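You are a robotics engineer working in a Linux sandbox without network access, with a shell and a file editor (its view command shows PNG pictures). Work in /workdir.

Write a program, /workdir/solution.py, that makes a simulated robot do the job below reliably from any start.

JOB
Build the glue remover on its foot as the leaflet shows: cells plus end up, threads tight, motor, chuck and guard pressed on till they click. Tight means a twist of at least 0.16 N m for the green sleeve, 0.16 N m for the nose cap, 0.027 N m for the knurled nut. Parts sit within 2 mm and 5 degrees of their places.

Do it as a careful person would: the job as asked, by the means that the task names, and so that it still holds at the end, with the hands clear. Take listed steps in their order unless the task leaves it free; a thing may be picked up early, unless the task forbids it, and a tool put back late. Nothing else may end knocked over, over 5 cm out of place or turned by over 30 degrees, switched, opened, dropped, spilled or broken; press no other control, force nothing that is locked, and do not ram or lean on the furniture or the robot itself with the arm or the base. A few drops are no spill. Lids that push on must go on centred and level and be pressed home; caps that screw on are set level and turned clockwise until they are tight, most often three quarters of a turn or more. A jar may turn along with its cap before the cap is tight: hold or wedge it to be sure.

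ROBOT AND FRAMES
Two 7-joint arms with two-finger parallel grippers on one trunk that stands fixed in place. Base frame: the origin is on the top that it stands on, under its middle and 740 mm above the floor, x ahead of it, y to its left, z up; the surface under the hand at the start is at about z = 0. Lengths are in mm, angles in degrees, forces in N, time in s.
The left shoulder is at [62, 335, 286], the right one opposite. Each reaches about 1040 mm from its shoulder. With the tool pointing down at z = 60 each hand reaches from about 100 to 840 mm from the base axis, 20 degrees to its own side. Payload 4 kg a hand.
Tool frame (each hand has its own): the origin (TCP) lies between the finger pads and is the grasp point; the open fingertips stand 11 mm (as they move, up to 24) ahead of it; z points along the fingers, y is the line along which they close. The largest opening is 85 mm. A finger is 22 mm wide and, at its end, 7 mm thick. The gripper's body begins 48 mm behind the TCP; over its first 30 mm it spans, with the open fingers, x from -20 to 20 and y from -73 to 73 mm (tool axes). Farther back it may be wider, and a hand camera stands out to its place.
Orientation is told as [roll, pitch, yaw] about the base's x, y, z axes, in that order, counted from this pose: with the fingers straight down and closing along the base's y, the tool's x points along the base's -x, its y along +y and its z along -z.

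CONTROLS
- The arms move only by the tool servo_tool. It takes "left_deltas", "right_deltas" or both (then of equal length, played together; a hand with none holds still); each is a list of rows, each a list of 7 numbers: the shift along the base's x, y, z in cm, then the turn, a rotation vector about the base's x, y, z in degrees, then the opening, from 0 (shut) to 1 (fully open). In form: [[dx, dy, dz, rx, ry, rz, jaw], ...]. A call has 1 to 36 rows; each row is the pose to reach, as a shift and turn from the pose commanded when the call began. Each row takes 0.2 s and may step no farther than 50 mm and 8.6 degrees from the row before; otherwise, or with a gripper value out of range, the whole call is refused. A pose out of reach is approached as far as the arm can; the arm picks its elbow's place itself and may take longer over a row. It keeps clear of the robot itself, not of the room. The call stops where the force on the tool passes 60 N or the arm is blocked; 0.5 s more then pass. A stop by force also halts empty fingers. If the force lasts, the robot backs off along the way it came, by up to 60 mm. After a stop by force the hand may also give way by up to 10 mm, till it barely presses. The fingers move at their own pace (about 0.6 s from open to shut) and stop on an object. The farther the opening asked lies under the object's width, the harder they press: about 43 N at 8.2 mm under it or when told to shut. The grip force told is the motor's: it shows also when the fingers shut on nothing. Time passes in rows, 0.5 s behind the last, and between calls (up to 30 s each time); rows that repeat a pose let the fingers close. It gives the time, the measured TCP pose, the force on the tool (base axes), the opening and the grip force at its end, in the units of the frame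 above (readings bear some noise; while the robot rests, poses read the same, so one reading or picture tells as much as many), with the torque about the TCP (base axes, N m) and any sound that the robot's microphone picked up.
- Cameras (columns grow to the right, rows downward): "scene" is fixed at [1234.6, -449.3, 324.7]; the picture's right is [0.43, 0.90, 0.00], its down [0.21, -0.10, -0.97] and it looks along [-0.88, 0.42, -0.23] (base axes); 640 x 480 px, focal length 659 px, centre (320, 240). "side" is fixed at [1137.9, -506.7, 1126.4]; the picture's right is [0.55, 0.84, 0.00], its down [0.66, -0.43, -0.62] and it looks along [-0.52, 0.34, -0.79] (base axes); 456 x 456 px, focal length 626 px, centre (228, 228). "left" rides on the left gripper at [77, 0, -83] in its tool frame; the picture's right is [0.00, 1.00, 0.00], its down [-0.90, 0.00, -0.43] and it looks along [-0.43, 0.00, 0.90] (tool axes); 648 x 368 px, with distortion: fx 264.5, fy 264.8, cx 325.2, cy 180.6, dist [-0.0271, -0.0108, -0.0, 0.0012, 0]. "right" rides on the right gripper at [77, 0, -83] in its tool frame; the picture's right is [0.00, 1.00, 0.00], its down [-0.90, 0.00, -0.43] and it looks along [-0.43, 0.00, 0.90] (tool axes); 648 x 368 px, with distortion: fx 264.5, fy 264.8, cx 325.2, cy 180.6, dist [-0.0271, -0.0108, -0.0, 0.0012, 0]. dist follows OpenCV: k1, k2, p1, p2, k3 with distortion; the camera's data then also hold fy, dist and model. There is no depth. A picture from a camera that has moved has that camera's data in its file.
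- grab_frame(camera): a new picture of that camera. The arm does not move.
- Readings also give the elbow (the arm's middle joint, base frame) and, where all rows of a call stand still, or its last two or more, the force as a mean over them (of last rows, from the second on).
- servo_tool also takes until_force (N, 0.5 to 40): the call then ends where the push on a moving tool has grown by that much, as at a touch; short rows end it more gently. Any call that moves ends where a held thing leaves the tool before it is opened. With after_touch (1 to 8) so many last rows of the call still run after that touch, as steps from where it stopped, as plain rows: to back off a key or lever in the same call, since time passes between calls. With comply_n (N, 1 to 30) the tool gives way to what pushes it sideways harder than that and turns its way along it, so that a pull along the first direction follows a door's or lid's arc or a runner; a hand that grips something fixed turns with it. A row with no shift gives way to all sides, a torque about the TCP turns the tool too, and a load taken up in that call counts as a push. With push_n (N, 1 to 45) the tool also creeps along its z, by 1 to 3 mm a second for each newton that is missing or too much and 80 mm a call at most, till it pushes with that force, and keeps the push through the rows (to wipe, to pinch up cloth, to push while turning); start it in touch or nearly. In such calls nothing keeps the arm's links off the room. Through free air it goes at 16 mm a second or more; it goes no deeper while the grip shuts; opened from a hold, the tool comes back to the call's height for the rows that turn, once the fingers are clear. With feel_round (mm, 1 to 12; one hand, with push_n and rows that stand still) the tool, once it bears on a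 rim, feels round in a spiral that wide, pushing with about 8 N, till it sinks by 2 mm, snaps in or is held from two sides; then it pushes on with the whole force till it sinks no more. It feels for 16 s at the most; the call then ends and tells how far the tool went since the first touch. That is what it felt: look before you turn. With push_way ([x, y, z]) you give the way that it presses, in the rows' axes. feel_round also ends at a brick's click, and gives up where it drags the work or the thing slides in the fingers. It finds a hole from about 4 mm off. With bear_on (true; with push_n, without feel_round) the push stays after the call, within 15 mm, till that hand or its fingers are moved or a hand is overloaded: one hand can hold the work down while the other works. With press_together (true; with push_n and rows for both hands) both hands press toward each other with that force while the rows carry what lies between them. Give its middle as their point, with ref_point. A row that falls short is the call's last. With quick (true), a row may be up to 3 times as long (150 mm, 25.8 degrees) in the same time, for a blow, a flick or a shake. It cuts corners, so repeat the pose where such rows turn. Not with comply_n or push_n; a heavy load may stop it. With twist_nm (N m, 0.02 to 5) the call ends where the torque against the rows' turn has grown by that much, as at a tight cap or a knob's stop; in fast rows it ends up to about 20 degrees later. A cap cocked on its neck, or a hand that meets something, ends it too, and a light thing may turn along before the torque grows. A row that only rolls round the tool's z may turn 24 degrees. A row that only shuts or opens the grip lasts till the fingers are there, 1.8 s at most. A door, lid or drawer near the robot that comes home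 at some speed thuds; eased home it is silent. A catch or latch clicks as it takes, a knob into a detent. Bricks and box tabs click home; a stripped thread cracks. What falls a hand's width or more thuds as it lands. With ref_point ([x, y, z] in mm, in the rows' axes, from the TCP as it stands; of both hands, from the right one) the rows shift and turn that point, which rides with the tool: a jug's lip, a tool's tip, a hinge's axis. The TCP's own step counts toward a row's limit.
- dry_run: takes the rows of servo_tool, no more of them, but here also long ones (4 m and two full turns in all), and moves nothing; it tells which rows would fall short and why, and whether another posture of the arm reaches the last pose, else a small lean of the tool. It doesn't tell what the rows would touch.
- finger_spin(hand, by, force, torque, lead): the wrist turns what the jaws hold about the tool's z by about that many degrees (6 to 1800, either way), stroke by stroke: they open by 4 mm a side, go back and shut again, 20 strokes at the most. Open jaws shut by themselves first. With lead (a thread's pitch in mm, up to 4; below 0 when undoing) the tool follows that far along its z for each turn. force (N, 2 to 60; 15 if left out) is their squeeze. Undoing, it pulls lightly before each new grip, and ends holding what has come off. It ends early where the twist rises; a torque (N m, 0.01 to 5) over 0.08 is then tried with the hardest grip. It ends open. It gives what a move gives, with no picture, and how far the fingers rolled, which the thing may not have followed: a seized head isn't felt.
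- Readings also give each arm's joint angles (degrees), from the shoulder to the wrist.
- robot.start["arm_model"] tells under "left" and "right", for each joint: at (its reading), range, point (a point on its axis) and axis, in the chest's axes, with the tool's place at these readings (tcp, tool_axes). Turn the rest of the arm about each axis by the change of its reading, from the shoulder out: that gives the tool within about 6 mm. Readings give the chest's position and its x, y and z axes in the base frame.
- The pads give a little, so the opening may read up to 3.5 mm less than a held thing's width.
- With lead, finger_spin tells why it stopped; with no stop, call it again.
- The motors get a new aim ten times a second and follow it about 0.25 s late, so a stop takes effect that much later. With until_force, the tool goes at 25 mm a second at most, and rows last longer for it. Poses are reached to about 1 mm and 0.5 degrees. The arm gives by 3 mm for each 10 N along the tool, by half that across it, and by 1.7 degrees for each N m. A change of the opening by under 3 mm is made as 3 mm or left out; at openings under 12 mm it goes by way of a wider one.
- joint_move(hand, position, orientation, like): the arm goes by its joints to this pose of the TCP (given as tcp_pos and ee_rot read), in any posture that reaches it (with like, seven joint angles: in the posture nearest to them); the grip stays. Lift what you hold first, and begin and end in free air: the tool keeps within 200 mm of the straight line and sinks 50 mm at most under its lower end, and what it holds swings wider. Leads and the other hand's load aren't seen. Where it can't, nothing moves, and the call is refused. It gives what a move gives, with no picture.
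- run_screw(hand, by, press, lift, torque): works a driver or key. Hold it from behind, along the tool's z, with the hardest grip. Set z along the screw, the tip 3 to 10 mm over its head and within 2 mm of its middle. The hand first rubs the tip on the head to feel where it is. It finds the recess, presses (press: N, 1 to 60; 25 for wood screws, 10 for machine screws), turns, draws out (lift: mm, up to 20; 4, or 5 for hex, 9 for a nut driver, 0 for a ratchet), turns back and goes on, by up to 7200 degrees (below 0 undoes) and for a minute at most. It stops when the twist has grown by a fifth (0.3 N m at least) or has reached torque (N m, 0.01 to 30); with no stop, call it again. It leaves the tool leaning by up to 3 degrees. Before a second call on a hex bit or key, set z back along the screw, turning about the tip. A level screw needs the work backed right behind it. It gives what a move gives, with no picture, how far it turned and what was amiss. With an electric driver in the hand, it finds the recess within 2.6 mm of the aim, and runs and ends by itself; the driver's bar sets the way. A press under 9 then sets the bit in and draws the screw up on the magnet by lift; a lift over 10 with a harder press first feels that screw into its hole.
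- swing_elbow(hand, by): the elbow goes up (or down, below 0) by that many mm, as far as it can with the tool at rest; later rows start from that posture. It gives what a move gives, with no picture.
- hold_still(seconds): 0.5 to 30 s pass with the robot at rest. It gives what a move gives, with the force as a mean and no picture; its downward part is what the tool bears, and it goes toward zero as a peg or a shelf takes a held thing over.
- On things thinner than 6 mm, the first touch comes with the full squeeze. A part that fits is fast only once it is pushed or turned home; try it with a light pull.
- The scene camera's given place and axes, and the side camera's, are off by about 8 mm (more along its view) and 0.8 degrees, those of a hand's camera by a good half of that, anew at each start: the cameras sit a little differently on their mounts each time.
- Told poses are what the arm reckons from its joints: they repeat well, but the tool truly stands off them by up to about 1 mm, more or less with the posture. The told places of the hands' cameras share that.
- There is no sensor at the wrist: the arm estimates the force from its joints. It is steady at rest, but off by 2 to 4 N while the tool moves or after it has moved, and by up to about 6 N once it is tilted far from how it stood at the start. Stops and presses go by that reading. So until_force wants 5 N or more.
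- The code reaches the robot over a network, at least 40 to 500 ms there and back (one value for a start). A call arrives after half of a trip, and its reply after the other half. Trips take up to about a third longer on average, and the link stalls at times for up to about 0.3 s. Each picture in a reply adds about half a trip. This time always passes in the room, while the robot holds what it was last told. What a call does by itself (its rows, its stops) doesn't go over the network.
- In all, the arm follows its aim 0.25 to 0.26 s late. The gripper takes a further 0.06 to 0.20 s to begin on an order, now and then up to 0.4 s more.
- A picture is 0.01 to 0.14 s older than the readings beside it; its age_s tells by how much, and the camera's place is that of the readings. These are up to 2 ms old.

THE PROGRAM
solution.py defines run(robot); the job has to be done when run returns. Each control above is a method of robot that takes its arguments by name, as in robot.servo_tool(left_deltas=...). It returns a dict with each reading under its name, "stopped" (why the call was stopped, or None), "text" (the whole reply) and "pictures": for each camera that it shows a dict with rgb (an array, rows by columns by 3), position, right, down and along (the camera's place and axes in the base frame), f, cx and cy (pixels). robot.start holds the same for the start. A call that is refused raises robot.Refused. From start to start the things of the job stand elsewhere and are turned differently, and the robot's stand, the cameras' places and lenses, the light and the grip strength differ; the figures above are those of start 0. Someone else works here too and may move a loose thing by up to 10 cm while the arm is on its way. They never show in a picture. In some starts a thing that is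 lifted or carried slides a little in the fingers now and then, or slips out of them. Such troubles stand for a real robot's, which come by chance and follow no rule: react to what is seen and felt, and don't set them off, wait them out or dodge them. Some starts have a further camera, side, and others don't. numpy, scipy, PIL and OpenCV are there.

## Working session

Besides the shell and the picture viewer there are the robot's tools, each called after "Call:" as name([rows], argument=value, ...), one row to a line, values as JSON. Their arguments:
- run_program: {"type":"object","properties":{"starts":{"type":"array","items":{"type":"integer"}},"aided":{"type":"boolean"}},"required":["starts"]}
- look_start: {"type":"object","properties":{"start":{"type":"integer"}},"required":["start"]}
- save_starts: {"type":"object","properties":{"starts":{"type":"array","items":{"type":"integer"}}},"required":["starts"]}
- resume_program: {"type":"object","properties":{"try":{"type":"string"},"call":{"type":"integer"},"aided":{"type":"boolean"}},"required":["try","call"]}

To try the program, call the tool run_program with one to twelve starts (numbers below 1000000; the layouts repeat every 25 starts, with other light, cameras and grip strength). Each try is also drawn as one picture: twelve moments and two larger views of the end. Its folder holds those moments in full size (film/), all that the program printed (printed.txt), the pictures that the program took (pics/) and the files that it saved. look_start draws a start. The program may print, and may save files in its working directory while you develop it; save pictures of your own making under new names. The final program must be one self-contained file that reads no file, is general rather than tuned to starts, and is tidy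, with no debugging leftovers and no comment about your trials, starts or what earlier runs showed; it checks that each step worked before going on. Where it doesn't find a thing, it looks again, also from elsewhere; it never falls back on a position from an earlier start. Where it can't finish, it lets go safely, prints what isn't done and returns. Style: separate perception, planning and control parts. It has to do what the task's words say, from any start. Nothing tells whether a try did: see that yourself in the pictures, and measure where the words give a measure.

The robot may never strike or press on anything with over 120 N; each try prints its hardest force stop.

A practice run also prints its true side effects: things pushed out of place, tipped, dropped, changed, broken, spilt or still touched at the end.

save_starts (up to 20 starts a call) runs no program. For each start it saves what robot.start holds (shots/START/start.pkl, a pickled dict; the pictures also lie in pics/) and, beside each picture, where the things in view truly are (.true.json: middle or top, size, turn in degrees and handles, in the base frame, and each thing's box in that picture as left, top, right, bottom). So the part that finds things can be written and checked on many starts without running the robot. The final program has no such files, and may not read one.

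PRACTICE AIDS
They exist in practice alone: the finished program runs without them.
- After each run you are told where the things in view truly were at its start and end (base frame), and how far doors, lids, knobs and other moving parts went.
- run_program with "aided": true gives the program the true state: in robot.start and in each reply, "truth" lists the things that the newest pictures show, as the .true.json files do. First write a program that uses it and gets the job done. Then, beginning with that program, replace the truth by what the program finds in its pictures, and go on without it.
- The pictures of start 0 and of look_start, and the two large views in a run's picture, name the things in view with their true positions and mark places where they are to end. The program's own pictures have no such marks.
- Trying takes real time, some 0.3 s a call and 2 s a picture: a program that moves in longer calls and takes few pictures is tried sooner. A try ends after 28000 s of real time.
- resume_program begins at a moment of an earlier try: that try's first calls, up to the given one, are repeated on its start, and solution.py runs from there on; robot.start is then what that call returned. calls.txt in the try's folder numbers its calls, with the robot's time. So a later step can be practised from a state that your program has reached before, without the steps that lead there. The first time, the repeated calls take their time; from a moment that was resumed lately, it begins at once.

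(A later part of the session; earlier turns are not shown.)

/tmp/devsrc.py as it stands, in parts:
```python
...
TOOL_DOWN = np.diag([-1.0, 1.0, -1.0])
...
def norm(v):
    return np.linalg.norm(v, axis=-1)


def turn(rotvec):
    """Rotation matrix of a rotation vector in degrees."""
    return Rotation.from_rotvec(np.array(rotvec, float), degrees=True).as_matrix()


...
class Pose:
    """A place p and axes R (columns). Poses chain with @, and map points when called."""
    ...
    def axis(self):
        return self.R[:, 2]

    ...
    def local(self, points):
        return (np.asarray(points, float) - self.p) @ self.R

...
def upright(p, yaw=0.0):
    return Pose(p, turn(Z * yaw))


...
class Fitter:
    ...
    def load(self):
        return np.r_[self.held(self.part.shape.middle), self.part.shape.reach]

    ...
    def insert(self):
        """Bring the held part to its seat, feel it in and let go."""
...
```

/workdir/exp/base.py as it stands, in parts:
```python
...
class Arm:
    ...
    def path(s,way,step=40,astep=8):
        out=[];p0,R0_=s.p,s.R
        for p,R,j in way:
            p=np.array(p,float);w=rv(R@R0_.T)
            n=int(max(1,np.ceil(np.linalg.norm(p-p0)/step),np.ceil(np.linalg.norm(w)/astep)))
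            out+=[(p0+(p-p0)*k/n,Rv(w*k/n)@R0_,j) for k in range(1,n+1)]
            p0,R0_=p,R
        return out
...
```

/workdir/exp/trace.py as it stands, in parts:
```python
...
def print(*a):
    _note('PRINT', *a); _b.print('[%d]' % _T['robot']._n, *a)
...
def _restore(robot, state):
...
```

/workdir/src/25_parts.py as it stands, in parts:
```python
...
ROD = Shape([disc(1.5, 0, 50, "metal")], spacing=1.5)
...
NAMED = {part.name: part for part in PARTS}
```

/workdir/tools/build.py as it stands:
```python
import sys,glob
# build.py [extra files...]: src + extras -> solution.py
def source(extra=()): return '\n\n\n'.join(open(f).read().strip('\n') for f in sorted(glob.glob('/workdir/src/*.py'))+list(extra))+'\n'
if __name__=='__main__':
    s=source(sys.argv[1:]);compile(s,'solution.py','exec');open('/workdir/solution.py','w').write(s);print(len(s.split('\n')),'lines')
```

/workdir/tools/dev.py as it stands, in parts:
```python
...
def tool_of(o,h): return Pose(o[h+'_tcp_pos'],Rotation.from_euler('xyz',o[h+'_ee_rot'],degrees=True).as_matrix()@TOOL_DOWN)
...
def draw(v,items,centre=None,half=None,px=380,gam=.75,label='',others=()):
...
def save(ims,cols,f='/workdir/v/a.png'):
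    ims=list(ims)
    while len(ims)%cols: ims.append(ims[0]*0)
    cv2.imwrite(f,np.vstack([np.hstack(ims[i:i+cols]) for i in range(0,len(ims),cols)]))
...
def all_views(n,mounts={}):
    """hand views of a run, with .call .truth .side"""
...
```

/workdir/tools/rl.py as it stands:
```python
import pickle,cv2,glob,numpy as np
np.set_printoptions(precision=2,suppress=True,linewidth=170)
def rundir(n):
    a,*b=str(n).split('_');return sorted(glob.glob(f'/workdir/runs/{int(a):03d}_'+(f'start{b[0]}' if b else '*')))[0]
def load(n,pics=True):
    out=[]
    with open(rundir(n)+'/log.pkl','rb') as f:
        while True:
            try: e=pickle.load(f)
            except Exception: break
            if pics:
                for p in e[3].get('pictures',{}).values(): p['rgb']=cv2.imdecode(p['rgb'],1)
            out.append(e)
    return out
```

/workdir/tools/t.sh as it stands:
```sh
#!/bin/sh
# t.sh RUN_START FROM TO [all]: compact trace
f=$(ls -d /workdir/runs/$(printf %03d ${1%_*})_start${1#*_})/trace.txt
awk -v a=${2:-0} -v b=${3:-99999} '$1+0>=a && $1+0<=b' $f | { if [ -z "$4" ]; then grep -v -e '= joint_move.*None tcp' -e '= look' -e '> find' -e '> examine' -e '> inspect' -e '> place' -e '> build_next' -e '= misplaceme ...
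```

```bash
cd /workdir && tools/t.sh 31_0 325 523 | grep -e measure -e inspect -e spin -e snap -e PRINT -e '====' -e feel_round | cut -c1-150; tools/t.sh 31_0 455 523
```

```text
 332 749 = measure(green sleeve,[2],[22.0,24.5,27.0,29.5,32.0]) -> (0.57,(399.8,-35.2,21.9)/ax[-0.003,-0.005,1.0]/y0.1) 
 332 749 < inspect -> True (0.3,-0.0,21.5)/ax[-0.003,-0.005,1.0]/y-0.0 [2.7s]
 332 749 ===== nose cap
 367 806 = measure(nose cap,[2],[94.0,96.5,99.0,101.5]) -> (0.65,(399.7,-35.1,99.9)/ax[-0.003,-0.001,1.0]/y0.1) 
 367 806 < inspect -> True (0.2,0.1,99.5)/ax[-0.003,-0.001,1.0]/y-0.0 
 377 856 = spin(540,(1.50,20,0.35,2.00)) -> (540.00,False) tcp(399.8,-34.9,121.2) F[-0.8,-0.7,-0.4] w71.4 
 378 902 = spin(540,(1.50,20,0.35,2.00)) -> (540.00,False) tcp(399.5,-35.0,119.1) F[-0.7,-0.4,-0.9] w71.4 
 379 924 = spin(540,(1.50,20,0.35,2.00)) -> (1.00,True) tcp(399.4,-35.1,119.3) F[-1.1,-2.1,0.4] w71.4 
 380 936 = spin(540,(1.50,20,0.35,2.00)) -> (2.00,True) tcp(399.1,-35.1,119.4) F[0.1,-2.2,-0.4] w71.8 
 387 946 = measure(nose cap,[2],[94.0,96.5,99.0,101.5]) -> (0.64,(399.4,-35.1,95.0)/ax[0.001,-0.001,1.0]/y0.1) 
 387 946 < inspect -> True (-0.1,0.1,94.7)/ax[0.001,-0.001,1.0]/y0.0 
 387 946 ===== brass chuck
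 446 1081 = measure(brass chuck,[2],[114.0,116.5,119.0,121.5]) -> (0.54,(399.3,-34.8,116.2)/ax[-0.015,0.009,1.0]/y0.1) 
 446 1081 < inspect -> True (-0.2,0.4,115.9)/ax[-0.015,0.009,1.0]/y0.0 [1.5s]
 457 1098 = play([3]) tcp(399.6,-34.3,161.4) F[0.8,0.2,14.1] w0.0 snap 
 465 1111 = measure(brass chuck,[2],[114.0,116.5,119.0,121.5]) -> (0.60,(399.6,-34.7,114.8)/ax[-0.016,0.003,1.0]/y0.1) 
 465 1111 < inspect -> True (0.1,0.5,114.5)/ax[-0.016,0.003,1.0]/y0.0 
 465 1111 ===== steel rod
 494 1165 = measure(steel rod,[2],[124.0,126.5,129.0,131.5,134.0]) -> (0.00,(399.7,-34.4,124.4)/ax[-0.013,-0.007,1.0]/y0.1) 
 497 1171 = measure(steel rod,[3],[124.0,126.5,129.0,131.5,134.0]) -> (0.00,(399.7,-34.4,124.4)/ax[-0.014,-0.007,1.0]/y0.1) 
 499 1177 = measure(steel rod,[4],[124.0,126.5,129.0,131.5,134.0]) -> (0.02,(399.7,-33.8,127.1)/ax[-0.013,-0.049,0.999]/y0.1) 
 499 1177 < inspect -> False [2.9s]
 499 1177 PRINT Setback: the steel rod doesn't sit right
 499 1177 ===== steel rod
 523 1231 PRINT Setback: there is no way to take hold of the steel rod
 523 1231 ===== steel rod
 455 1095 = play([3]) tcp(400.2,-33.8,162.7) F[-0.8,-1.0,10.9] w0.0 
 456 1097 = play([3]) tcp(399.9,-33.8,162.5) F[-0.9,-1.5,14.8] w0.0 
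 457 1098 = play([3]) tcp(399.6,-34.3,161.4) F[0.8,0.2,14.1] w0.0 snap 
 458 1100 = play([6]) tcp(399.3,-34.4,194.2) F[0.4,-0.9,0.6] w0.0 
 459 1102 = play([3],85.00) tcp(399.3,-34.5,194.1) F[0.4,-1.0,0.5] w85.0 
 465 1111 = measure(brass chuck,[2],[114.0,116.5,119.0,121.5]) -> (0.60,(399.6,-34.7,114.8)/ax[-0.016,0.003,1.0]/y0.1) 
 465 1111 < inspect -> True (0.1,0.5,114.5)/ax[-0.016,0.003,1.0]/y0.0 
 465 1111 ===== steel rod
 470 1121 = search(steel rod,[2],(705.2,-40.4,3.3)/ax[0.001,0.001,1.0]/y-10.8) -> 0.75 (705.7,-44.4,3.3)/ax[-0.006,0.005,1.0]/y-10.8 
 470 1121 = tell_ends(steel rod,[2]) -> 1.00 
 470 1121 < examine -> True (705.7,-44.4,3.3)/ax[-0.006,0.005,1.0]/y-10.8 
 470 1121 = plan_toward_seat(steel rod,[2],False) True 
 470 1121 > take(steel rod,Carry(1.07 right w3.0 open[17.0,17.0] grasp(0.0,0.0,58.6)/ax[0.0,0.0,-1.0]/y-90.0 goal(399.2,-34.6,124.3)/up/y0.1 above[24,68,0,24,0,88,-125] over[41,24,0,93,0,64,-131]))
 473 1128 = play([3],17.00) tcp(705.2,-44.0,121.6) F[-1.2,-1.6,1.2] w16.8 
 474 1130 = play([8],uf=9) tcp(705.2,-43.9,84.4) F[-0.3,-0.1,-0.4] w16.8 
 476 1132 = play([8],uf=7) tcp(704.9,-45.9,61.8) F[0.1,0.2,0.8] w16.8 
 477 1134 = play([3],0) tcp(705.2,-45.8,62.2) F[0.9,-0.1,0.5] w2.7 
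 478 1134 = fit_gripped(steel rod,(705.2,-45.6,3.2)/ax[0.005,-0.006,1.0]/y-10.8,[1]) -> (-0.1,-0.0,58.8)/ax[-0.003,0.0,-1.0]/y-89.8 
 479 1136 = play([4]) tcp(705.9,-45.8,69.6) F[-1.0,-0.1,-0.9] w2.7 
 480 1137 = play([5]) tcp(705.5,-45.9,121.3) F[-0.2,-0.2,-1.3] w2.7 
 480 1137 < take held (-0.1,-0.0,58.8)/ax[-0.003,0.0,-1.0]/y-89.8 planned (0.0,0.0,58.6)/ax[0.0,0.0,-1.0]/y-90.0 
 480 1137 > insert()
 482 1142 = play([2]) tcp(399.4,-34.7,219.0) F[1.0,1.2,-1.4] w2.7 
 483 1142 = fit_held(steel rod,(-0.1,-0.0,58.8)/ax[-0.003,0.0,-1.0]/y-89.8) -> (-6.4,-0.1,66.7)/ax[0.002,0.001,-1.0]/y-89.8 
 484 1144 = play([3],uf=9) tcp(399.3,-41.2,209.7) F[-0.4,-1.7,0.6] w2.7 
 484 1144 > _feel_in((399.0,-35.0,124.0)/up/y0.1)
 485 1145 = play([2]) tcp(398.9,-41.5,209.4) F[-1.0,-0.8,0.1] w2.7 
 486 1150 = play([22],uf=6) tcp(398.9,-41.0,189.2) F[1.1,0.0,2.3] w2.7 
 487 1152 = play([6],push_n=8.10) tcp(398.9,-41.0,189.0) F[0.5,-1.0,7.7] w2.7 
 487 1152 < _feel_in -> True 
 488 1154 = play([3],17.00) tcp(398.8,-41.1,189.2) F[0.9,0.6,0.7] w16.8 thud 
 489 1156 = play([5]) tcp(398.5,-41.3,214.7) F[-0.8,-1.1,0.0] w16.8 
 490 1158 = play([3],85.00) tcp(398.5,-41.3,214.9) F[-0.8,-1.3,0.2] w84.6 
 494 1165 = measure(steel rod,[2],[124.0,126.5,129.0,131.5,134.0]) -> (0.00,(399.7,-34.4,124.4)/ax[-0.013,-0.007,1.0]/y0.1) 
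 497 1171 = measure(steel rod,[3],[124.0,126.5,129.0,131.5,134.0]) -> (0.00,(399.7,-34.4,124.4)/ax[-0.014,-0.007,1.0]/y0.1) 
 499 1177 = measure(steel rod,[4],[124.0,126.5,129.0,131.5,134.0]) -> (0.02,(399.7,-33.8,127.1)/ax[-0.013,-0.049,0.999]/y0.1) 
 499 1177 < inspect -> False [2.9s]
 499 1177 PRINT Setback: the steel rod doesn't sit right
 499 1177 > recover()
 499 1177 ===== steel rod
 501 1181 = search(steel rod,[1]) -> 0.37 (101.9,-136.8,1.8)/ax[1.0,-0.001,-0.0]/y179.8 
 506 1191 = search(steel rod,[2],(101.9,-136.8,1.8)/ax[1.0,-0.001,-0.0]/y179.8) -> 0.25 (109.8,-138.0,1.8)/ax[1.0,0.003,-0.0]/y-179.8 
 509 1195 = search(steel rod,[3],(109.8,-138.0,1.8)/ax[1.0,0.003,-0.0]/y-179.8) -> 0.18 None 
 509 1195 = rule_out(steel rod,(109.8,-138.0,1.8)/ax[1.0,0.003,-0.0]/y-179.8) 
 509 1195 = search(steel rod,[1]) -> 0.28 (-28.2,-139.6,1.8)/ax[1.0,-0.0,-0.0]/y179.9 
 509 1195 < examine -> False None [1.8s]
 512 1200 = search(steel rod,[1]) -> 0.33 (637.3,-138.1,1.8)/ax[1.0,0.001,-0.0]/y-180.0 
 518 1220 = search(steel rod,[2],(637.3,-138.1,1.8)/ax[1.0,0.001,-0.0]/y-180.0) -> 0.25 (682.1,-139.4,1.8)/ax[1.0,0.003,0.0]/y0.2 
 520 1225 = search(steel rod,[3],(682.1,-139.4,1.8)/ax[1.0,0.003,0.0]/y0.2) -> 0.25 (693.0,-139.5,1.8)/ax[1.0,0.002,0.0]/y0.1 
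 520 1225 = rule_out(steel rod,(682.1,-139.4,1.8)/ax[1.0,0.003,0.0]/y0.2) 
 520 1225 = search(steel rod,[1]) -> 0.34 (682.1,-66.6,1.8)/ax[-0.999,0.047,-0.0]/y-0.5 
 523 1231 = search(steel rod,[2],(682.1,-66.6,1.8)/ax[-0.999,0.047,-0.0]/y-0.5) -> 0.34 (695.4,-74.8,1.8)/ax[-0.955,0.295,0.0]/y157.8 
 523 1231 = tell_ends(steel rod,[2]) -> 1.00 
 523 1231 < examine -> True (695.4,-74.8,1.8)/ax[-0.955,0.295,0.0]/y157.8 [2.7s]
 523 1231 = plan_toward_seat(steel rod,[2],False) False 
 523 1231 > make_room(steel rod)
 523 1231 PRINT Setback: there is no way to take hold of the steel rod
 523 1231 > recover()
 523 1231 ===== steel rod
```

```bash
cd /workdir && cat >> tools/dev.py <<'EOF'
exec(open('/workdir/exp/trace.py').read().split('def _pack')[1].join(['def _pack','']).split('_build_next =')[0])
def states(n):
    import pickle
    f=open(rundir(n)+'/states.pkl','rb');S=[]
    while True:
        try:S.append(pickle.load(f))
        except EOFError:return S
def job_at(n,call=1e9):
    """the saved job state at the last part start before this call"""
    return _restore(None,[s for s in states(n) if s[0]<=call][-1][2])
def run_views(n):
    j=job_at(n);return {v.call:v for v in all_views(n,{h:a.mount for h,a in j.crew.arms.items()})}
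def truth(v,name): return [t for t in v.truth or [] if name in t['name']]
EOF
cat > /tmp/a.py <<'EOF'
exec(open('/workdir/tools/dev.py').read())
V=run_views('31_0');rod=NAMED['steel rod'];ims=[]
for k in V:
    if 466<k<490: print(k,V[k].tool,[(t['centre'],t['tilt']) for t in truth(V[k],'rod') if t['name']=='steel rod'])
R=turn(Z*-10.8)
for k in(468,470): ims.append(draw(V[k],[(ROD,upright([705.7,-44.4,3.3]))],half=40,label=str(k)))
for k in(475,478): ims.append(draw(V[k],[(ROD,upright([705.2,-45.6,3.3]))],half=40,label=str(k)))
v=V[483]
for p in([-.1,0,58.8],[-6.4,-.1,66.7]): ims.append(draw(v,[(ROD,v.tool@Pose(p,TOOL_DOWN))],centre=v.tool([0,0,40]),half=40,label='483'))
save(ims,3)
EOF
OMP_NUM_THREADS=1 python3 /tmp/a.py
```

```text
467 (705.4, -41.3, 94.4) [([706.0, -44.0, 28.0], 0)]
470 (695.5, -57.8, 91.3) [([706.0, -44.0, 28.0], 0)]
475 (704.4, -43.9, 83.7) [([706.0, -44.0, 28.0], 0)]
478 (704.6, -46.0, 62.0) [([705.0, -44.0, 28.0], 0)]
483 (398.3, -34.5, 219.0) [([400.0, -32.0, 185.0], 1)]Traceback (most recent call last):
  File "/tmp/a.py", line 6, in <module>
    for k in(468,470): ims.append(draw(V[k],[(ROD,upright([705.7,-44.4,3.3]))],half=40,label=str(k)))
                                       ~^^^
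KeyError: 468
```

View /workdir/v/a.png

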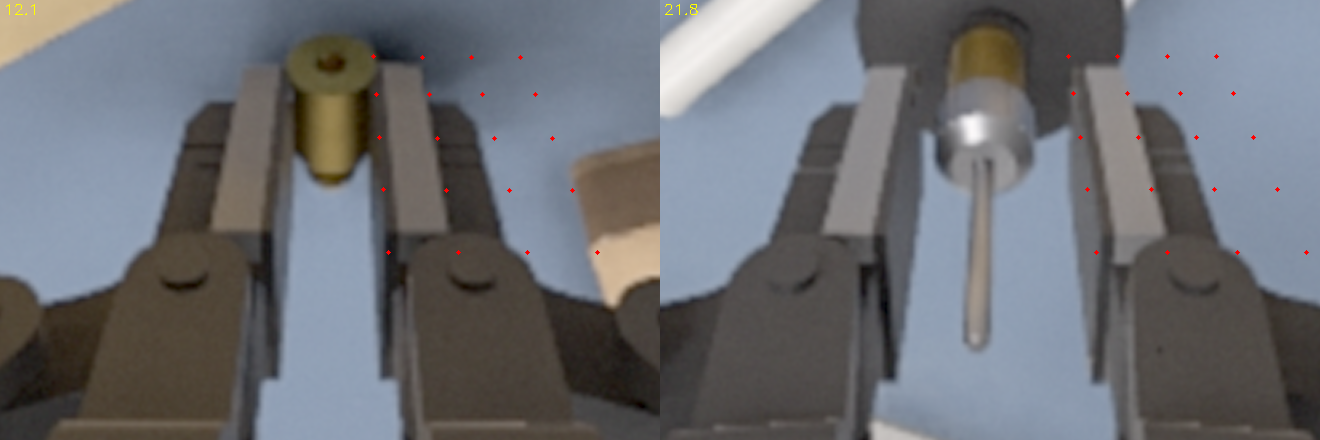

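```bash
cd /workdir && sed -i 's/(468,470)/(467,470)/' /tmp/a.py && OMP_NUM_THREADS=1 python3 /tmp/a.py >/dev/null
```

```text
(no output)
```

View /workdir/v/a.png

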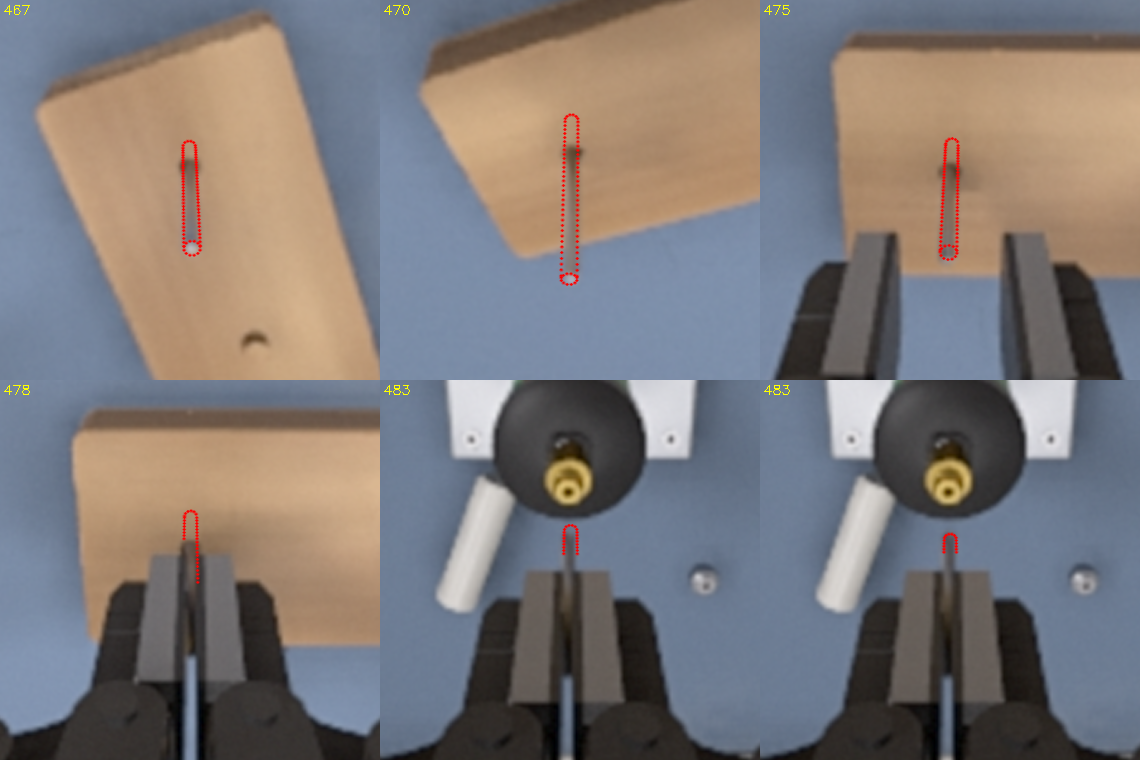

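```bash
cd /workdir && tools/t.sh 31_2 0 545 | grep -e 'inspect' -e spin -e snap -e PRINT -e '====' -e feel_round -e move_aside | cut -c1-130;  tools/t.sh 31_2 505 540 | grep -v play; tools/t.sh 31_7 0 360 | grep -e 'inspect' -e spin -e snap -e PRINT -e '====' -e feel_round -e move_aside | cut -c1-130;
```

```text
 31 113 > move_aside(rod guard)
 48 152 < move_aside -> True [3.3s]
 48 152 ===== first cell
 84 210 < inspect -> True (-10.1,-0.5,17.8)/ax[0.013,0.013,1.0]/y-0.0 
 84 210 ===== second cell
 121 270 < inspect -> True (8.9,0.1,17.6)/ax[0.031,-0.001,1.0]/y-0.0 
 121 270 ===== contact bridge
 152 321 < inspect -> True (-0.3,-0.1,48.8)/ax[0.001,-0.0,1.0]/y-0.4 
 152 321 ===== round board
 178 368 < inspect -> True (-0.1,0.4,57.7)/ax[-0.003,0.0,1.0]/y-0.4 
 178 368 ===== motor cup
 211 424 < inspect -> True (-0.4,0.3,59.1)/ax[0.0,-0.013,1.0]/y-4.4 
 211 424 ===== motor
 245 498 < inspect -> True (-0.1,0.2,68.1)/ax[-0.001,0.005,1.0]/y0.0 
 265 526 = play([3]) tcp(499.2,-33.5,126.8) F[-3.3,-6.3,32.7] w14.1 snap 
 273 541 < inspect -> True (-0.3,-0.2,66.4)/ax[0.001,0.011,1.0]/y-0.0 
 273 541 ===== green sleeve
 313 618 < inspect -> True (-0.2,0.4,26.3)/ax[-0.003,0.004,1.0]/y0.0 [2.6s]
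 320 665 = spin(540,(1.70,20,0.35,64.00)) -> (540.00,False) tcp(499.1,-33.5,110.1) F[-2.7,-1.2,1.0] w67.5 
 321 719 = spin(540,(1.70,20,0.35,64.00)) -> (503.00,True) tcp(498.7,-33.6,109.3) F[-0.2,-1.7,1.7] w68.1 
 322 731 = spin(540,(1.70,20,0.35,64.00)) -> (2.00,True) tcp(498.6,-33.7,109.6) F[-1.4,-1.8,0.6] w67.5 
 330 743 < inspect -> True (-0.2,0.2,21.8)/ax[-0.001,0.004,1.0]/y0.0 [2.3s]
 330 743 ===== nose cap
 364 796 < inspect -> True (0.1,0.4,99.5)/ax[-0.005,0.002,1.0]/y0.0 
 372 844 = spin(540,(1.50,20,0.35,2.00)) -> (540.00,False) tcp(498.8,-34.1,121.1) F[-0.4,-0.2,1.6] w70.8 
 373 890 = spin(540,(1.50,20,0.35,2.00)) -> (540.00,False) tcp(499.1,-34.0,119.3) F[-1.5,-2.8,1.2] w70.5 
 374 912 = spin(540,(1.50,20,0.35,2.00)) -> (1.00,True) tcp(499.1,-33.8,119.6) F[-1.8,-1.4,-0.4] w70.5 
 375 924 = spin(540,(1.50,20,0.35,2.00)) -> (1.00,True) tcp(499.2,-33.9,119.8) F[-2.0,-0.3,0.6] w70.8 
 383 937 < inspect -> True (-0.1,0.4,95.0)/ax[-0.003,-0.002,1.0]/y-0.0 
 383 937 ===== brass chuck
 423 1017 < inspect -> True (0.6,1.1,115.8)/ax[-0.018,0.01,1.0]/y0.0 
 440 1041 = play([3]) tcp(499.1,-33.1,160.7) F[-2.3,-3.4,22.0] w0.0 snap 
 448 1054 < inspect -> True (0.3,0.6,114.9)/ax[0.004,0.007,1.0]/y-0.0 
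 448 1054 ===== steel rod
 482 1120 < inspect -> True (0.3,0.6,124.2)/ax[0.001,0.005,1.0]/y-0.0 
 482 1120 ===== knurled nut
 519 1194 < inspect -> True (0.3,0.8,133.9)/ax[0.006,-0.005,1.0]/y0.0 
 526 1240 = spin(540,(0.70,10,0.05,1.50)) -> (540.00,False) tcp(498.0,-34.1,158.3) F[-1.4,-1.8,1.0] w21.6 
 527 1283 = spin(540,(0.70,10,0.05,1.50)) -> (540.00,False) tcp(498.5,-34.3,158.2) F[-1.2,-0.6,0.4] w21.6 
 528 1308 = spin(540,(0.70,10,0.05,1.50)) -> (63.00,True) tcp(498.8,-33.5,158.5) F[-1.0,-0.4,0.9] w20.7 
 529 1319 = spin(540,(0.70,10,0.05,1.50)) -> (9.00,True) tcp(498.3,-33.6,158.7) F[-0.1,-0.9,-1.0] w21.9 
 538 1334 < inspect -> True (-0.1,0.5,131.3)/ax[-0.003,-0.001,1.0]/y-0.0 
 538 1334 PRINT Setback: the knurled nut isn't screwed down tight
 538 1334 ===== knurled nut
 543 1342 < inspect -> True (-0.1,0.4,131.3)/ax[-0.001,0.015,1.0]/y0.0 
 509 1176 < _feel_in -> True 
 519 1194 = measure(knurled nut,[2],[130.0,132.5,135.0]) -> (0.55,(498.5,-33.5,134.2)/ax[0.006,-0.005,1.0]/y0.7) 
 519 1194 < inspect -> True (0.3,0.8,133.9)/ax[0.006,-0.005,1.0]/y0.0 
 519 1194 > screw(knurled nut)
 519 1194 > _stand_over(knurled nut,1.50,14.10,26.10,90)
 519 1194 = plan_stand([12],68.54,[2],90) -> (7,[33.93,33.29,0.06,75.19,-0.03,71.53,-3.9]) 
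 524 1204 < _stand_over -> (499.4,-33.5,159.4)/ax[0.0,0.0,-1.0]/y30.0 
 526 1240 = spin(540,(0.70,10,0.05,1.50)) -> (540.00,False) tcp(498.0,-34.1,158.3) F[-1.4,-1.8,1.0] w21.6 
 527 1283 = spin(540,(0.70,10,0.05,1.50)) -> (540.00,False) tcp(498.5,-34.3,158.2) F[-1.2,-0.6,0.4] w21.6 
 528 1308 = spin(540,(0.70,10,0.05,1.50)) -> (63.00,True) tcp(498.8,-33.5,158.5) F[-1.0,-0.4,0.9] w20.7 
 529 1319 = spin(540,(0.70,10,0.05,1.50)) -> (9.00,True) tcp(498.3,-33.6,158.7) F[-0.1,-0.9,-1.0] w21.9 
 530 1321 < screw -> True 
 538 1334 = measure(knurled nut,[2],[130.0,132.5,135.0]) -> (0.49,(498.1,-33.8,131.6)/ax[-0.003,-0.001,1.0]/y0.7) 
 538 1334 < inspect -> True (-0.1,0.5,131.3)/ax[-0.003,-0.001,1.0]/y-0.0 
 538 1334 PRINT Setback: the knurled nut isn't screwed down tight
 538 1334 > recover()
 538 1334 ===== knurled nut
 31 105 > move_aside(rod guard)
 48 151 < move_aside -> True [3.5s]
 48 151 ===== first cell
 78 209 < inspect -> True (-9.2,-1.1,17.4)/ax[-0.014,0.031,0.999]/y0.0 
 78 209 ===== second cell
 114 274 < inspect -> True (8.8,-1.3,17.5)/ax[0.021,0.028,0.999]/y-0.0 
 114 274 ===== contact bridge
 144 339 < inspect -> True (-0.3,-0.3,48.9)/ax[-0.002,0.003,1.0]/y-0.2 
 144 339 ===== round board
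 171 394 < inspect -> True (-0.7,0.0,57.3)/ax[-0.001,0.009,1.0]/y-0.1 
 171 394 ===== motor cup
 200 452 < inspect -> True (-0.7,-0.7,59.1)/ax[-0.012,-0.0,1.0]/y1.8 
 200 452 ===== motor
 218 490 PRINT Setback: the left arm was stopped on its way: stopped (left hand): the held thing left the tool; the commanded pose
 218 490 PRINT While putting a part back: the motor slipped out of the fingers
 218 490 ===== motor
 248 570 = play([6],push_n=14.50,feel_round=2.50) tcp(312.8,65.2,103.9) F[-1.9,0.0,8.0] w27.6 
 251 590 = play([6],push_n=14.50,feel_round=2.50) tcp(312.3,63.1,103.9) F[1.8,1.0,9.1] w27.6 
 273 634 < inspect -> False [2.4s]
 273 634 PRINT Setback: the motor doesn't sit right
 273 634 ===== motor
 343 821 PRINT No picture of one place: the left arm was stopped on its way: stopped (left hand): the force on the tool passed its
 352 843 PRINT No picture of one place: the left arm finds no way there
 358 862 PRINT No picture of one place: the left arm was stopped on its way: stopped (left hand): the force on the tool passed its
 358 862 PRINT Setback: the motor is nowhere to be seen
 358 862 ===== motor
```

```bash
cd /workdir && tools/t.sh 31_7 206 275 | grep -v -e 'play(\[[0-9]*\]) ' | cut -c1-250; cat > tools/held.py <<'EOF'
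# held.py RUN...: truth of parts near the TCP in the tool frame at each picture with closed fingers
exec(open('/workdir/tools/dev.py').read())
for n in sys.argv[1:]:
    L=load(n,False);last=L[0][3];prev=None
    for k,name,kw,o,dt in L[1:]:
        if 'left_tcp_pos' in o: last=o
        if name=='grab_frame' and o.get('truth'):
            h=kw['camera'];T=tool_of(last,h)
            if last[h+'_gripper_force']>8 and last[h+'_grip_width']>1:
                t=min(o['truth'],key=lambda t:norm(T.local(t['centre'])-[0,0,15]))
                c=T.local(t['centre']);print(n,k,t['name'],c.round(1),'tilt',t['tilt'],'toolz',T.axis.round(2),'SLID' if prev and prev[0]==t['name'] and k-prev[2]<14 and norm(c-prev[1])>1.8 else '');prev=t['name'],c,k
EOF
OMP_NUM_THREADS=1 python3 tools/held.py 31_7
```

```text
 206 463 = search(motor,[2],(293.8,159.3,14.1)/ax[0.967,-0.253,0.0]/y-14.4) -> 0.53 (294.6,159.5,14.1)/ax[0.967,-0.254,0.0]/y-14.7 
 206 463 = tell_ends(motor,[2]) -> 0.20 
 206 463 = search(nose cap,[2]) -> 0.00 None 
 206 463 < examine -> True (294.6,159.5,14.1)/ax[0.967,-0.254,0.0]/y-14.7 [1.9s]
 206 463 = plan_toward_seat(motor,[2],True) True 
 206 463 > take(motor,Carry(2.33 left w27.7 open[41.7,41.7] grasp(-15.0,0.0,39.0)/ax[0.707,-0.0,-0.707]/y-0.0 goal(316.1,48.7,67.3)/up/y-150.0 above[26,52,0,87,-8,86,-7] over[3,46,-27,97,-18,69,134]))
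 210 474 = play([3],41.70) tcp(332.0,149.0,89.2) F[-0.1,-1.5,-2.2] w42.0 
 211 476 = play([8],uf=9) tcp(332.6,149.9,51.1) F[-0.2,-0.4,-0.5] w42.0 
 213 479 = play([8],uf=7) tcp(332.8,150.0,29.3) F[-0.2,-2.0,-1.0] w42.0 
 214 481 = play([3],0) tcp(332.8,150.0,29.2) F[0.0,-2.2,-1.1] w27.6 
 215 481 = fit_gripped(motor,(294.6,159.6,14.3)/ax[0.969,-0.249,0.0]/y-14.6,[2]) -> (-18.6,-0.1,39.3)/ax[0.707,0.001,-0.707]/y-0.2 
 217 485 < take held (-18.6,-0.1,39.3)/ax[0.707,0.001,-0.707]/y-0.2 planned (-17.0,0.0,38.2)/ax[0.707,0.0,-0.707]/y-0.0 
 217 485 > insert()
 218 490 PRINT Setback: the left arm was stopped on its way: stopped (left hand): the held thing left the tool; the commanded pose is now the measured one
 218 490 > recover()
 218 490 PRINT While putting a part back: the motor slipped out of the fingers
 218 490 ===== motor
 219 492 = play([3],85.00) tcp(309.3,97.4,156.9) F[-1.5,-0.6,-0.2] w85.0 
 221 500 = search(nose cap,[1]) -> 0.05 None 
 221 500 = search(motor,[1]) -> 0.32 (269.6,150.2,14.1)/ax[0.38,-0.925,-0.0]/y112.4 
 227 512 = search(motor,[2],(269.6,150.2,14.1)/ax[0.38,-0.925,-0.0]/y112.4) -> 0.61 (283.0,112.2,14.1)/ax[-0.284,0.959,0.0]/y107.6 
 227 512 = tell_ends(motor,[2]) -> 0.26 
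 227 512 = search(nose cap,[2]) -> 0.00 None 
 227 512 < examine -> True (283.0,112.2,14.1)/ax[-0.284,0.959,0.0]/y107.1 [2.1s]
 227 512 = plan_toward_seat(motor,[2],True) True 
 227 512 > take(motor,Carry(3.88 left w27.7 open[41.7,41.7] grasp(-16.8,0.0,27.0)/ax[1.0,-0.0,-0.0]/y-0.0 goal(316.1,48.7,67.3)/up/y-90.0 above[41,20,0,133,0,27,-148] over[-10,73,0,134,-81,85,-153]))
 230 524 = play([3],41.70) tcp(275.4,137.9,90.9) F[-0.8,-1.6,-0.4] w41.6 
 231 526 = play([8],uf=9) tcp(275.4,137.8,53.0) F[-0.7,-0.6,0.2] w41.6 
 233 529 = play([8],uf=7) tcp(275.2,138.4,30.4) F[-2.0,-2.4,0.3] w41.6 
 234 531 = play([3],0) tcp(275.3,138.3,30.7) F[-1.7,-2.4,0.8] w27.6 
 235 531 = fit_gripped(motor,(283.0,112.3,14.1)/ax[-0.277,0.961,0.0]/y106.6,[6]) -> (-27.2,-0.2,16.7)/ax[1.0,0.007,-0.005]/y-36.3 
 237 535 < take held (-27.2,-0.2,16.7)/ax[1.0,0.007,-0.005]/y-36.3 planned (-27.0,0.0,16.8)/ax[1.0,0.0,-0.0]/y-28.9 
 237 535 > insert()
 242 544 = fit_held(motor,(-27.2,-0.2,16.7)/ax[1.0,0.007,-0.005]/y-36.3) -> (-27.2,-0.2,16.7)/ax[1.0,0.007,-0.005]/y-36.3 
 243 546 = play([4],uf=9) tcp(316.6,64.2,106.6) F[0.2,-0.4,5.1] w27.6 
 243 546 > _feel_in((316.9,48.3,67.4)/up/y-90.0)
 246 551 = play([17],uf=6) -> TOUCH6 tcp(316.2,65.5,106.8) F[0.2,0.1,6.0] w27.6 
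 247 553 = play([6],push_n=13.50) tcp(316.2,65.0,105.8) F[-3.1,-0.1,13.1] w27.6 
 248 570 = play([6],push_n=14.50,feel_round=2.50) tcp(312.8,65.2,103.9) F[-1.9,0.0,8.0] w27.6 
 249 572 = play([14],uf=6) -> TOUCH4 tcp(312.7,65.4,104.1) F[0.9,0.5,2.9] w27.6 
 250 573 = play([6],push_n=13.50) tcp(312.8,65.7,103.6) F[0.3,0.8,14.3] w27.6 
 251 590 = play([6],push_n=14.50,feel_round=2.50) tcp(312.3,63.1,103.9) F[1.8,1.0,9.1] w27.6 
 252 592 < _feel_in -> False 
 254 593 = fit_held(motor,(-27.2,-0.2,16.7)/ax[1.0,0.007,-0.005]/y-36.3) -> (-27.2,-0.2,16.7)/ax[1.0,0.007,-0.005]/y-36.3 
 255 596 = play([4],uf=9) tcp(315.2,65.2,103.1) F[-1.1,-0.7,1.4] w27.6 
 255 596 > _feel_in((315.7,48.4,67.5)/up/y-90.0)
 257 600 = play([12],uf=6) tcp(316.2,65.2,90.8) F[-0.2,0.2,0.6] w27.6 
 258 602 = play([6],push_n=8.80) tcp(316.2,65.2,80.5) F[0.3,-0.3,2.0] w27.6 
 258 602 < _feel_in -> True 
 259 604 = play([3],41.70) tcp(316.1,65.2,80.5) F[0.4,-0.4,2.4] w42.0 
 263 610 = play([3],85.00) tcp(315.1,65.1,180.6) F[2.9,-1.3,1.8] w85.0 
 269 623 = measure(motor,[2],[66.0,68.5,71.0]) -> (0.14,(315.8,48.0,66.9)/ax[-0.011,0.014,1.0]/y90.0) 
 271 628 = measure(motor,[3],[66.0,68.5,71.0]) -> (0.14,(315.6,48.0,67.5)/ax[-0.007,0.016,1.0]/y90.0) 
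 273 634 = measure(motor,[4],[66.0,68.5,71.0]) -> (0.14,(315.7,48.2,68.0)/ax[0.0,0.01,1.0]/y90.0) 
 273 634 < inspect -> False [2.4s]
 273 634 PRINT Setback: the motor doesn't sit right
 273 634 > recover()
 273 634 ===== motor
 275 637 = search(nose cap,[1]) -> 0.00 None 
 275 637 = search(motor,[1]) -> 0.21 (290.8,8.0,13.6)/up/y-0.0 
31_7 39 rod guard [3.4 0.2 8.1] tilt 90 toolz [-0.  0. -1.] 
31_7 44 rod guard [3.  0.5 8.3] tilt 90 toolz [ 0. -0. -1.] 
31_7 61 purple cell [-1.  -0.2 24.1] tilt 1 toolz [-0. -0. -1.] 
31_7 66 purple cell [-1.3  0.  24.6] tilt 1 toolz [-0. -0. -1.] 
31_7 91 purple cell [ 0.3 -0.1 24.3] tilt 0 toolz [ 0.  0. -1.] 
31_7 96 purple cell [ 0.1 -0.4 24.4] tilt 0 toolz [ 0.  0. -1.] 
31_7 127 contact bridge [ 0.   0.5 15.8] tilt 0 toolz [-0.  0. -1.] 
31_7 133 contact bridge [-0.4 -0.1 15.4] tilt 0 toolz [ 0.  0. -1.] 
31_7 156 round board [-0.4  0.  18.9] tilt 0 toolz [ 0. -0. -1.] 
31_7 161 round board [-0.3  0.5 18.3] tilt 0 toolz [-0.01  0.   -1.  ] 
31_7 183 motor cup [ 0.2 -0.4 17.1] tilt 0 toolz [-0. -0. -1.] 
31_7 189 motor cup [ 0.6 -0.1 17.2] tilt 0 toolz [-0. -0. -1.] 
31_7 215 silver motor [ 2.1 -0.  19.4] tilt 90 toolz [-0.68  0.17 -0.71] 
31_7 235 silver motor [ 1.7  0.1 16.7] tilt 90 toolz [ 0. -0. -1.] 
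31_7 242 silver motor [ 1.3  0.1 16.6] tilt 0 toolz [-0. -1. -0.] 
31_7 254 silver motor [ 1.1  0.4 17.2] tilt 1 toolz [-0.02 -1.   -0.01] 
31_7 407 silver motor [ 1.9  0.2 16.6] tilt 90 toolz [ 0. -0. -1.] 
31_7 414 silver motor [ 0.9 -0.2 17. ] tilt 0 toolz [-0.86 -0.51 -0.  ] 
```

```bash
cd /workdir && cat > tools/pics.py <<'EOF'
# pics.py RUN cols scale calls...: montage of the pictures of these calls (nearest later picture)
import sys;sys.path.insert(0,'/workdir/tools')
from rl import *
L=[e for e in load(sys.argv[1]) if e[3]['pictures'] and e[0]];cols=int(sys.argv[2]);s=float(sys.argv[3]);ims=[]
for c in sys.argv[4:]:
    e=next(e for e in L if e[0]>=int(c));im=cv2.resize(next(iter(e[3]['pictures'].values()))['rgb'][...,::-1],(int(648*s),int(368*s)),interpolation=cv2.INTER_CUBIC)
    im=(255*(im/255)**.8).astype(np.uint8);cv2.putText(im,str(e[0]),(3,16),0,.55,(0,0,255),2);ims.append(im)
while len(ims)%cols: ims.append(ims[0]*0)
cv2.imwrite('/workdir/v/a.png',np.vstack([np.hstack(ims[i:i+cols]) for i in range(0,len(ims),cols)]))
EOF
python3 tools/pics.py 31_7 2 1 215 221 242 254; cat > /tmp/a.py <<'EOF'
exec(open('/workdir/tools/dev.py').read())
for k,name,kw,o,dt in load('31_7',False):
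    if k in(200,221,227,242,254,269): print(k,[(t['name'][-6:],t['centre'],t['tilt']) for t in o['truth'] if t['name'] in('motor cup','round board','contact bridge','silver motor')])
    if k in (218,): print(o['text'][:600])
EOF
python3 /tmp/a.py; tools/t.sh 31_7 325 358 all | grep -v -e search -e look | cut -c1-200
```

```text
200 [('bridge', [315.0, 50.0, 57.0], 0), (' board', [315.0, 49.0, 59.0], 0), ('or cup', [316.0, 49.0, 66.0], 0), (' motor', [321.0, 153.0, 14.0], 90)]
clock: 489.6
left_tcp_pos: [309.2, 97.4, 156.8]
left_ee_rot: [33.3, 11.2, 84.3]
left_wrist_force: [-1.3, -0.9, -0.1]
left_wrist_torque: [0.21, -0.19, -0.25]
left_grip_width: 0.0
left_gripper_force: 31.3
left_joint angles: [12.9, 37.0, -18.6, 98.5, -11.7, 73.5, 74.5]
left_elbow: [305.8, 279.1, 623.1]
right_tcp_pos: [322.4, -329.0, 587.6]
right_ee_rot: [15.7, -9.2, -61.2]
right_wrist_force: [0.8, 0.0, -0.6]
right_wrist_torque: [-0.05, 0.12, -0.33]
right_grip_width: 85.0
right_gripper_force: 0.1
right_joint angles: [1.4, -12.1, 0.6, 66.2, 0.7, 107.9, 119.6]
right_elbow: [-27.9, -337.9, 696.8]
che
221 [('bridge', [320.0, 50.0, 57.0], 20), (' board', [320.0, 50.0, 59.0], 20), ('or cup', [323.0, 50.0, 66.0], 20), (' motor', [275.0, 140.0, 14.0], 90)]
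227 [('bridge', [320.0, 50.0, 57.0], 20), (' board', [320.0, 50.0, 59.0], 20), ('or cup', [323.0, 50.0, 66.0], 20), (' motor', [275.0, 140.0, 14.0], 90)]
242 [('bridge', [320.0, 50.0, 57.0], 20), (' board', [320.0, 50.0, 59.0], 20), ('or cup', [323.0, 50.0, 66.0], 20), (' motor', [316.0, 49.0, 125.0], 0)]
254 [('bridge', [413.0, 41.0, 22.0], 165), (' board', [412.0, 42.0, 15.0], 180), ('or cup', [410.0, 44.0, 8.0], 180), (' motor', [315.0, 48.0, 122.0], 1)]
269 [('bridge', [413.0, 41.0, 22.0], 165), (' board', [412.0, 42.0, 15.0], 180), ('or cup', [410.0, 44.0, 8.0], 180), (' motor', [315.0, 49.0, 82.0], 0)]
 326 776 = joint_move([19.88,42.58,-0.0,78.49,-0.2,58.33,40.16]) tcp(582.6,138.8,124.0) F[-2.6,-0.2,-2.4] w85.0 
 328 781 = joint_move([57.4,41.79,-0.06,87.74,-26.99,30.75,53.39]) tcp(341.6,-247.6,121.1) F[0.1,0.2,-0.4] w85.0 
 330 784 = joint_move([25.57,29.17,0.52,107.84,-14.18,33.04,45.63]) tcp(474.1,90.0,121.2) F[0.1,0.0,0.5] w85.0 
 331 787 = joint_move([-6.97,16.43,0.04,128.09,-0.26,34.87,37.16]) tcp(362.2,365.3,123.0) F[-1.3,-0.7,-0.5] w85.0 
 333 793 = joint_move([33.95,27.94,0.04,109.34,-9.03,37.6,-42.56]) tcp(407.4,58.5,119.3) F[-1.6,0.7,-1.2] w85.0 
 334 798 = joint_move([74.9,39.28,-0.03,90.58,-17.76,40.29,-122.33]) tcp(146.9,-233.7,112.0) F[-2.1,0.5,-1.3] w85.0 
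 336 803 = joint_move([37.52,34.02,-3.33,97.98,-20.41,60.12,-67.48]) tcp(311.6,-14.5,138.2) F[-2.2,-1.4,-0.7] w85.0 
 337 806 = joint_move([1.89,25.68,1.79,117.87,-1.53,57.63,-41.45]) tcp(317.6,323.1,123.3) F[0.0,-0.1,-1.5] w85.0 
 338 809 = joint_move([-31.95,30.17,0.09,129.3,1.62,52.45,0.71]) tcp(190.6,418.2,91.8) F[-0.4,-0.7,-2.9] w85.0 
 340 814 = joint_move([5.35,47.95,-12.11,82.61,-8.63,58.24,-63.18]) tcp(535.4,138.6,75.5) F[-1.9,0.5,0.4] w85.0 
 341 818 = joint_move([41.88,67.42,-0.01,29.41,-12.51,72.96,-129.3]) tcp(579.8,-224.3,111.7) F[-0.1,-0.3,-0.3] w85.0 
 343 821 PRINT No picture of one place: the left arm was stopped on its way: stopped (left hand): the force on the tool passed its limit at 60 N (the readings are from after the stop); the commanded p
 344 824 = joint_move([62.7,50.59,-0.02,46.8,-7.99,68.69,-150.73]) tcp(349.3,-322.0,214.6) F[-0.8,-0.6,-1.3] w85.0 
 346 828 = joint_move([10.48,36.39,1.36,82.51,-4.95,54.4,-143.71]) tcp(610.5,217.5,165.0) F[-0.7,-0.6,-1.3] w85.0 
 347 832 = joint_move([-42.84,22.38,0.01,117.82,0.3,40.39,-137.42]) tcp(322.7,573.3,123.2) F[-1.2,-1.2,-0.8] w85.0 
 349 837 = joint_move([5.74,32.26,8.68,83.26,-8.42,53.48,-116.98]) tcp(631.5,314.1,203.3) F[-2.4,-0.3,-0.6] w85.0 
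 350 840 = joint_move([45.89,40.03,-20.55,62.01,-16.07,78.1,-90.57]) tcp(254.3,-221.2,285.0) F[-1.2,0.4,-1.4] w85.0 
 351 843 = joint_move([68.89,49.72,-0.03,73.53,-38.02,42.24,-103.46]) tcp(185.9,-356.7,122.8) F[-1.3,-0.9,-0.7] w85.0 
 352 843 PRINT No picture of one place: the left arm finds no way there
 353 852 = joint_move([63.73,34.78,0.61,74.96,-27.91,58.91,-98.37]) tcp(221.3,-268.3,249.6) F[0.6,-0.8,-1.2] w85.0 
 354 854 = joint_move([58.46,47.19,9.18,74.64,-25.39,72.63,-96.21]) tcp(289.7,-144.4,117.8) F[-0.8,-0.4,-1.5] w85.0 
 355 857 = joint_move([39.71,61.39,-0.02,39.46,-27.97,60.77,-119.81]) tcp(579.9,-268.6,165.1) F[-0.4,-0.9,0.4] w85.0 
 357 860 = joint_move([6.45,52.5,0.35,57.89,-14.16,60.67,-121.52]) tcp(728.0,191.0,133.8) F[-1.9,-0.5,-0.3] w85.0 
 358 862 PRINT No picture of one place: the left arm was stopped on its way: stopped (left hand): the force on the tool passed its limit at 71 N (the readings are from after the stop); the commanded p
 358 862 PRINT Setback: the motor is nowhere to be seen
 358 862 > recover()
 358 862 ===== motor
 358 862 > build_next()
 358 862 > place(motor)
 358 862 > find(motor)
```

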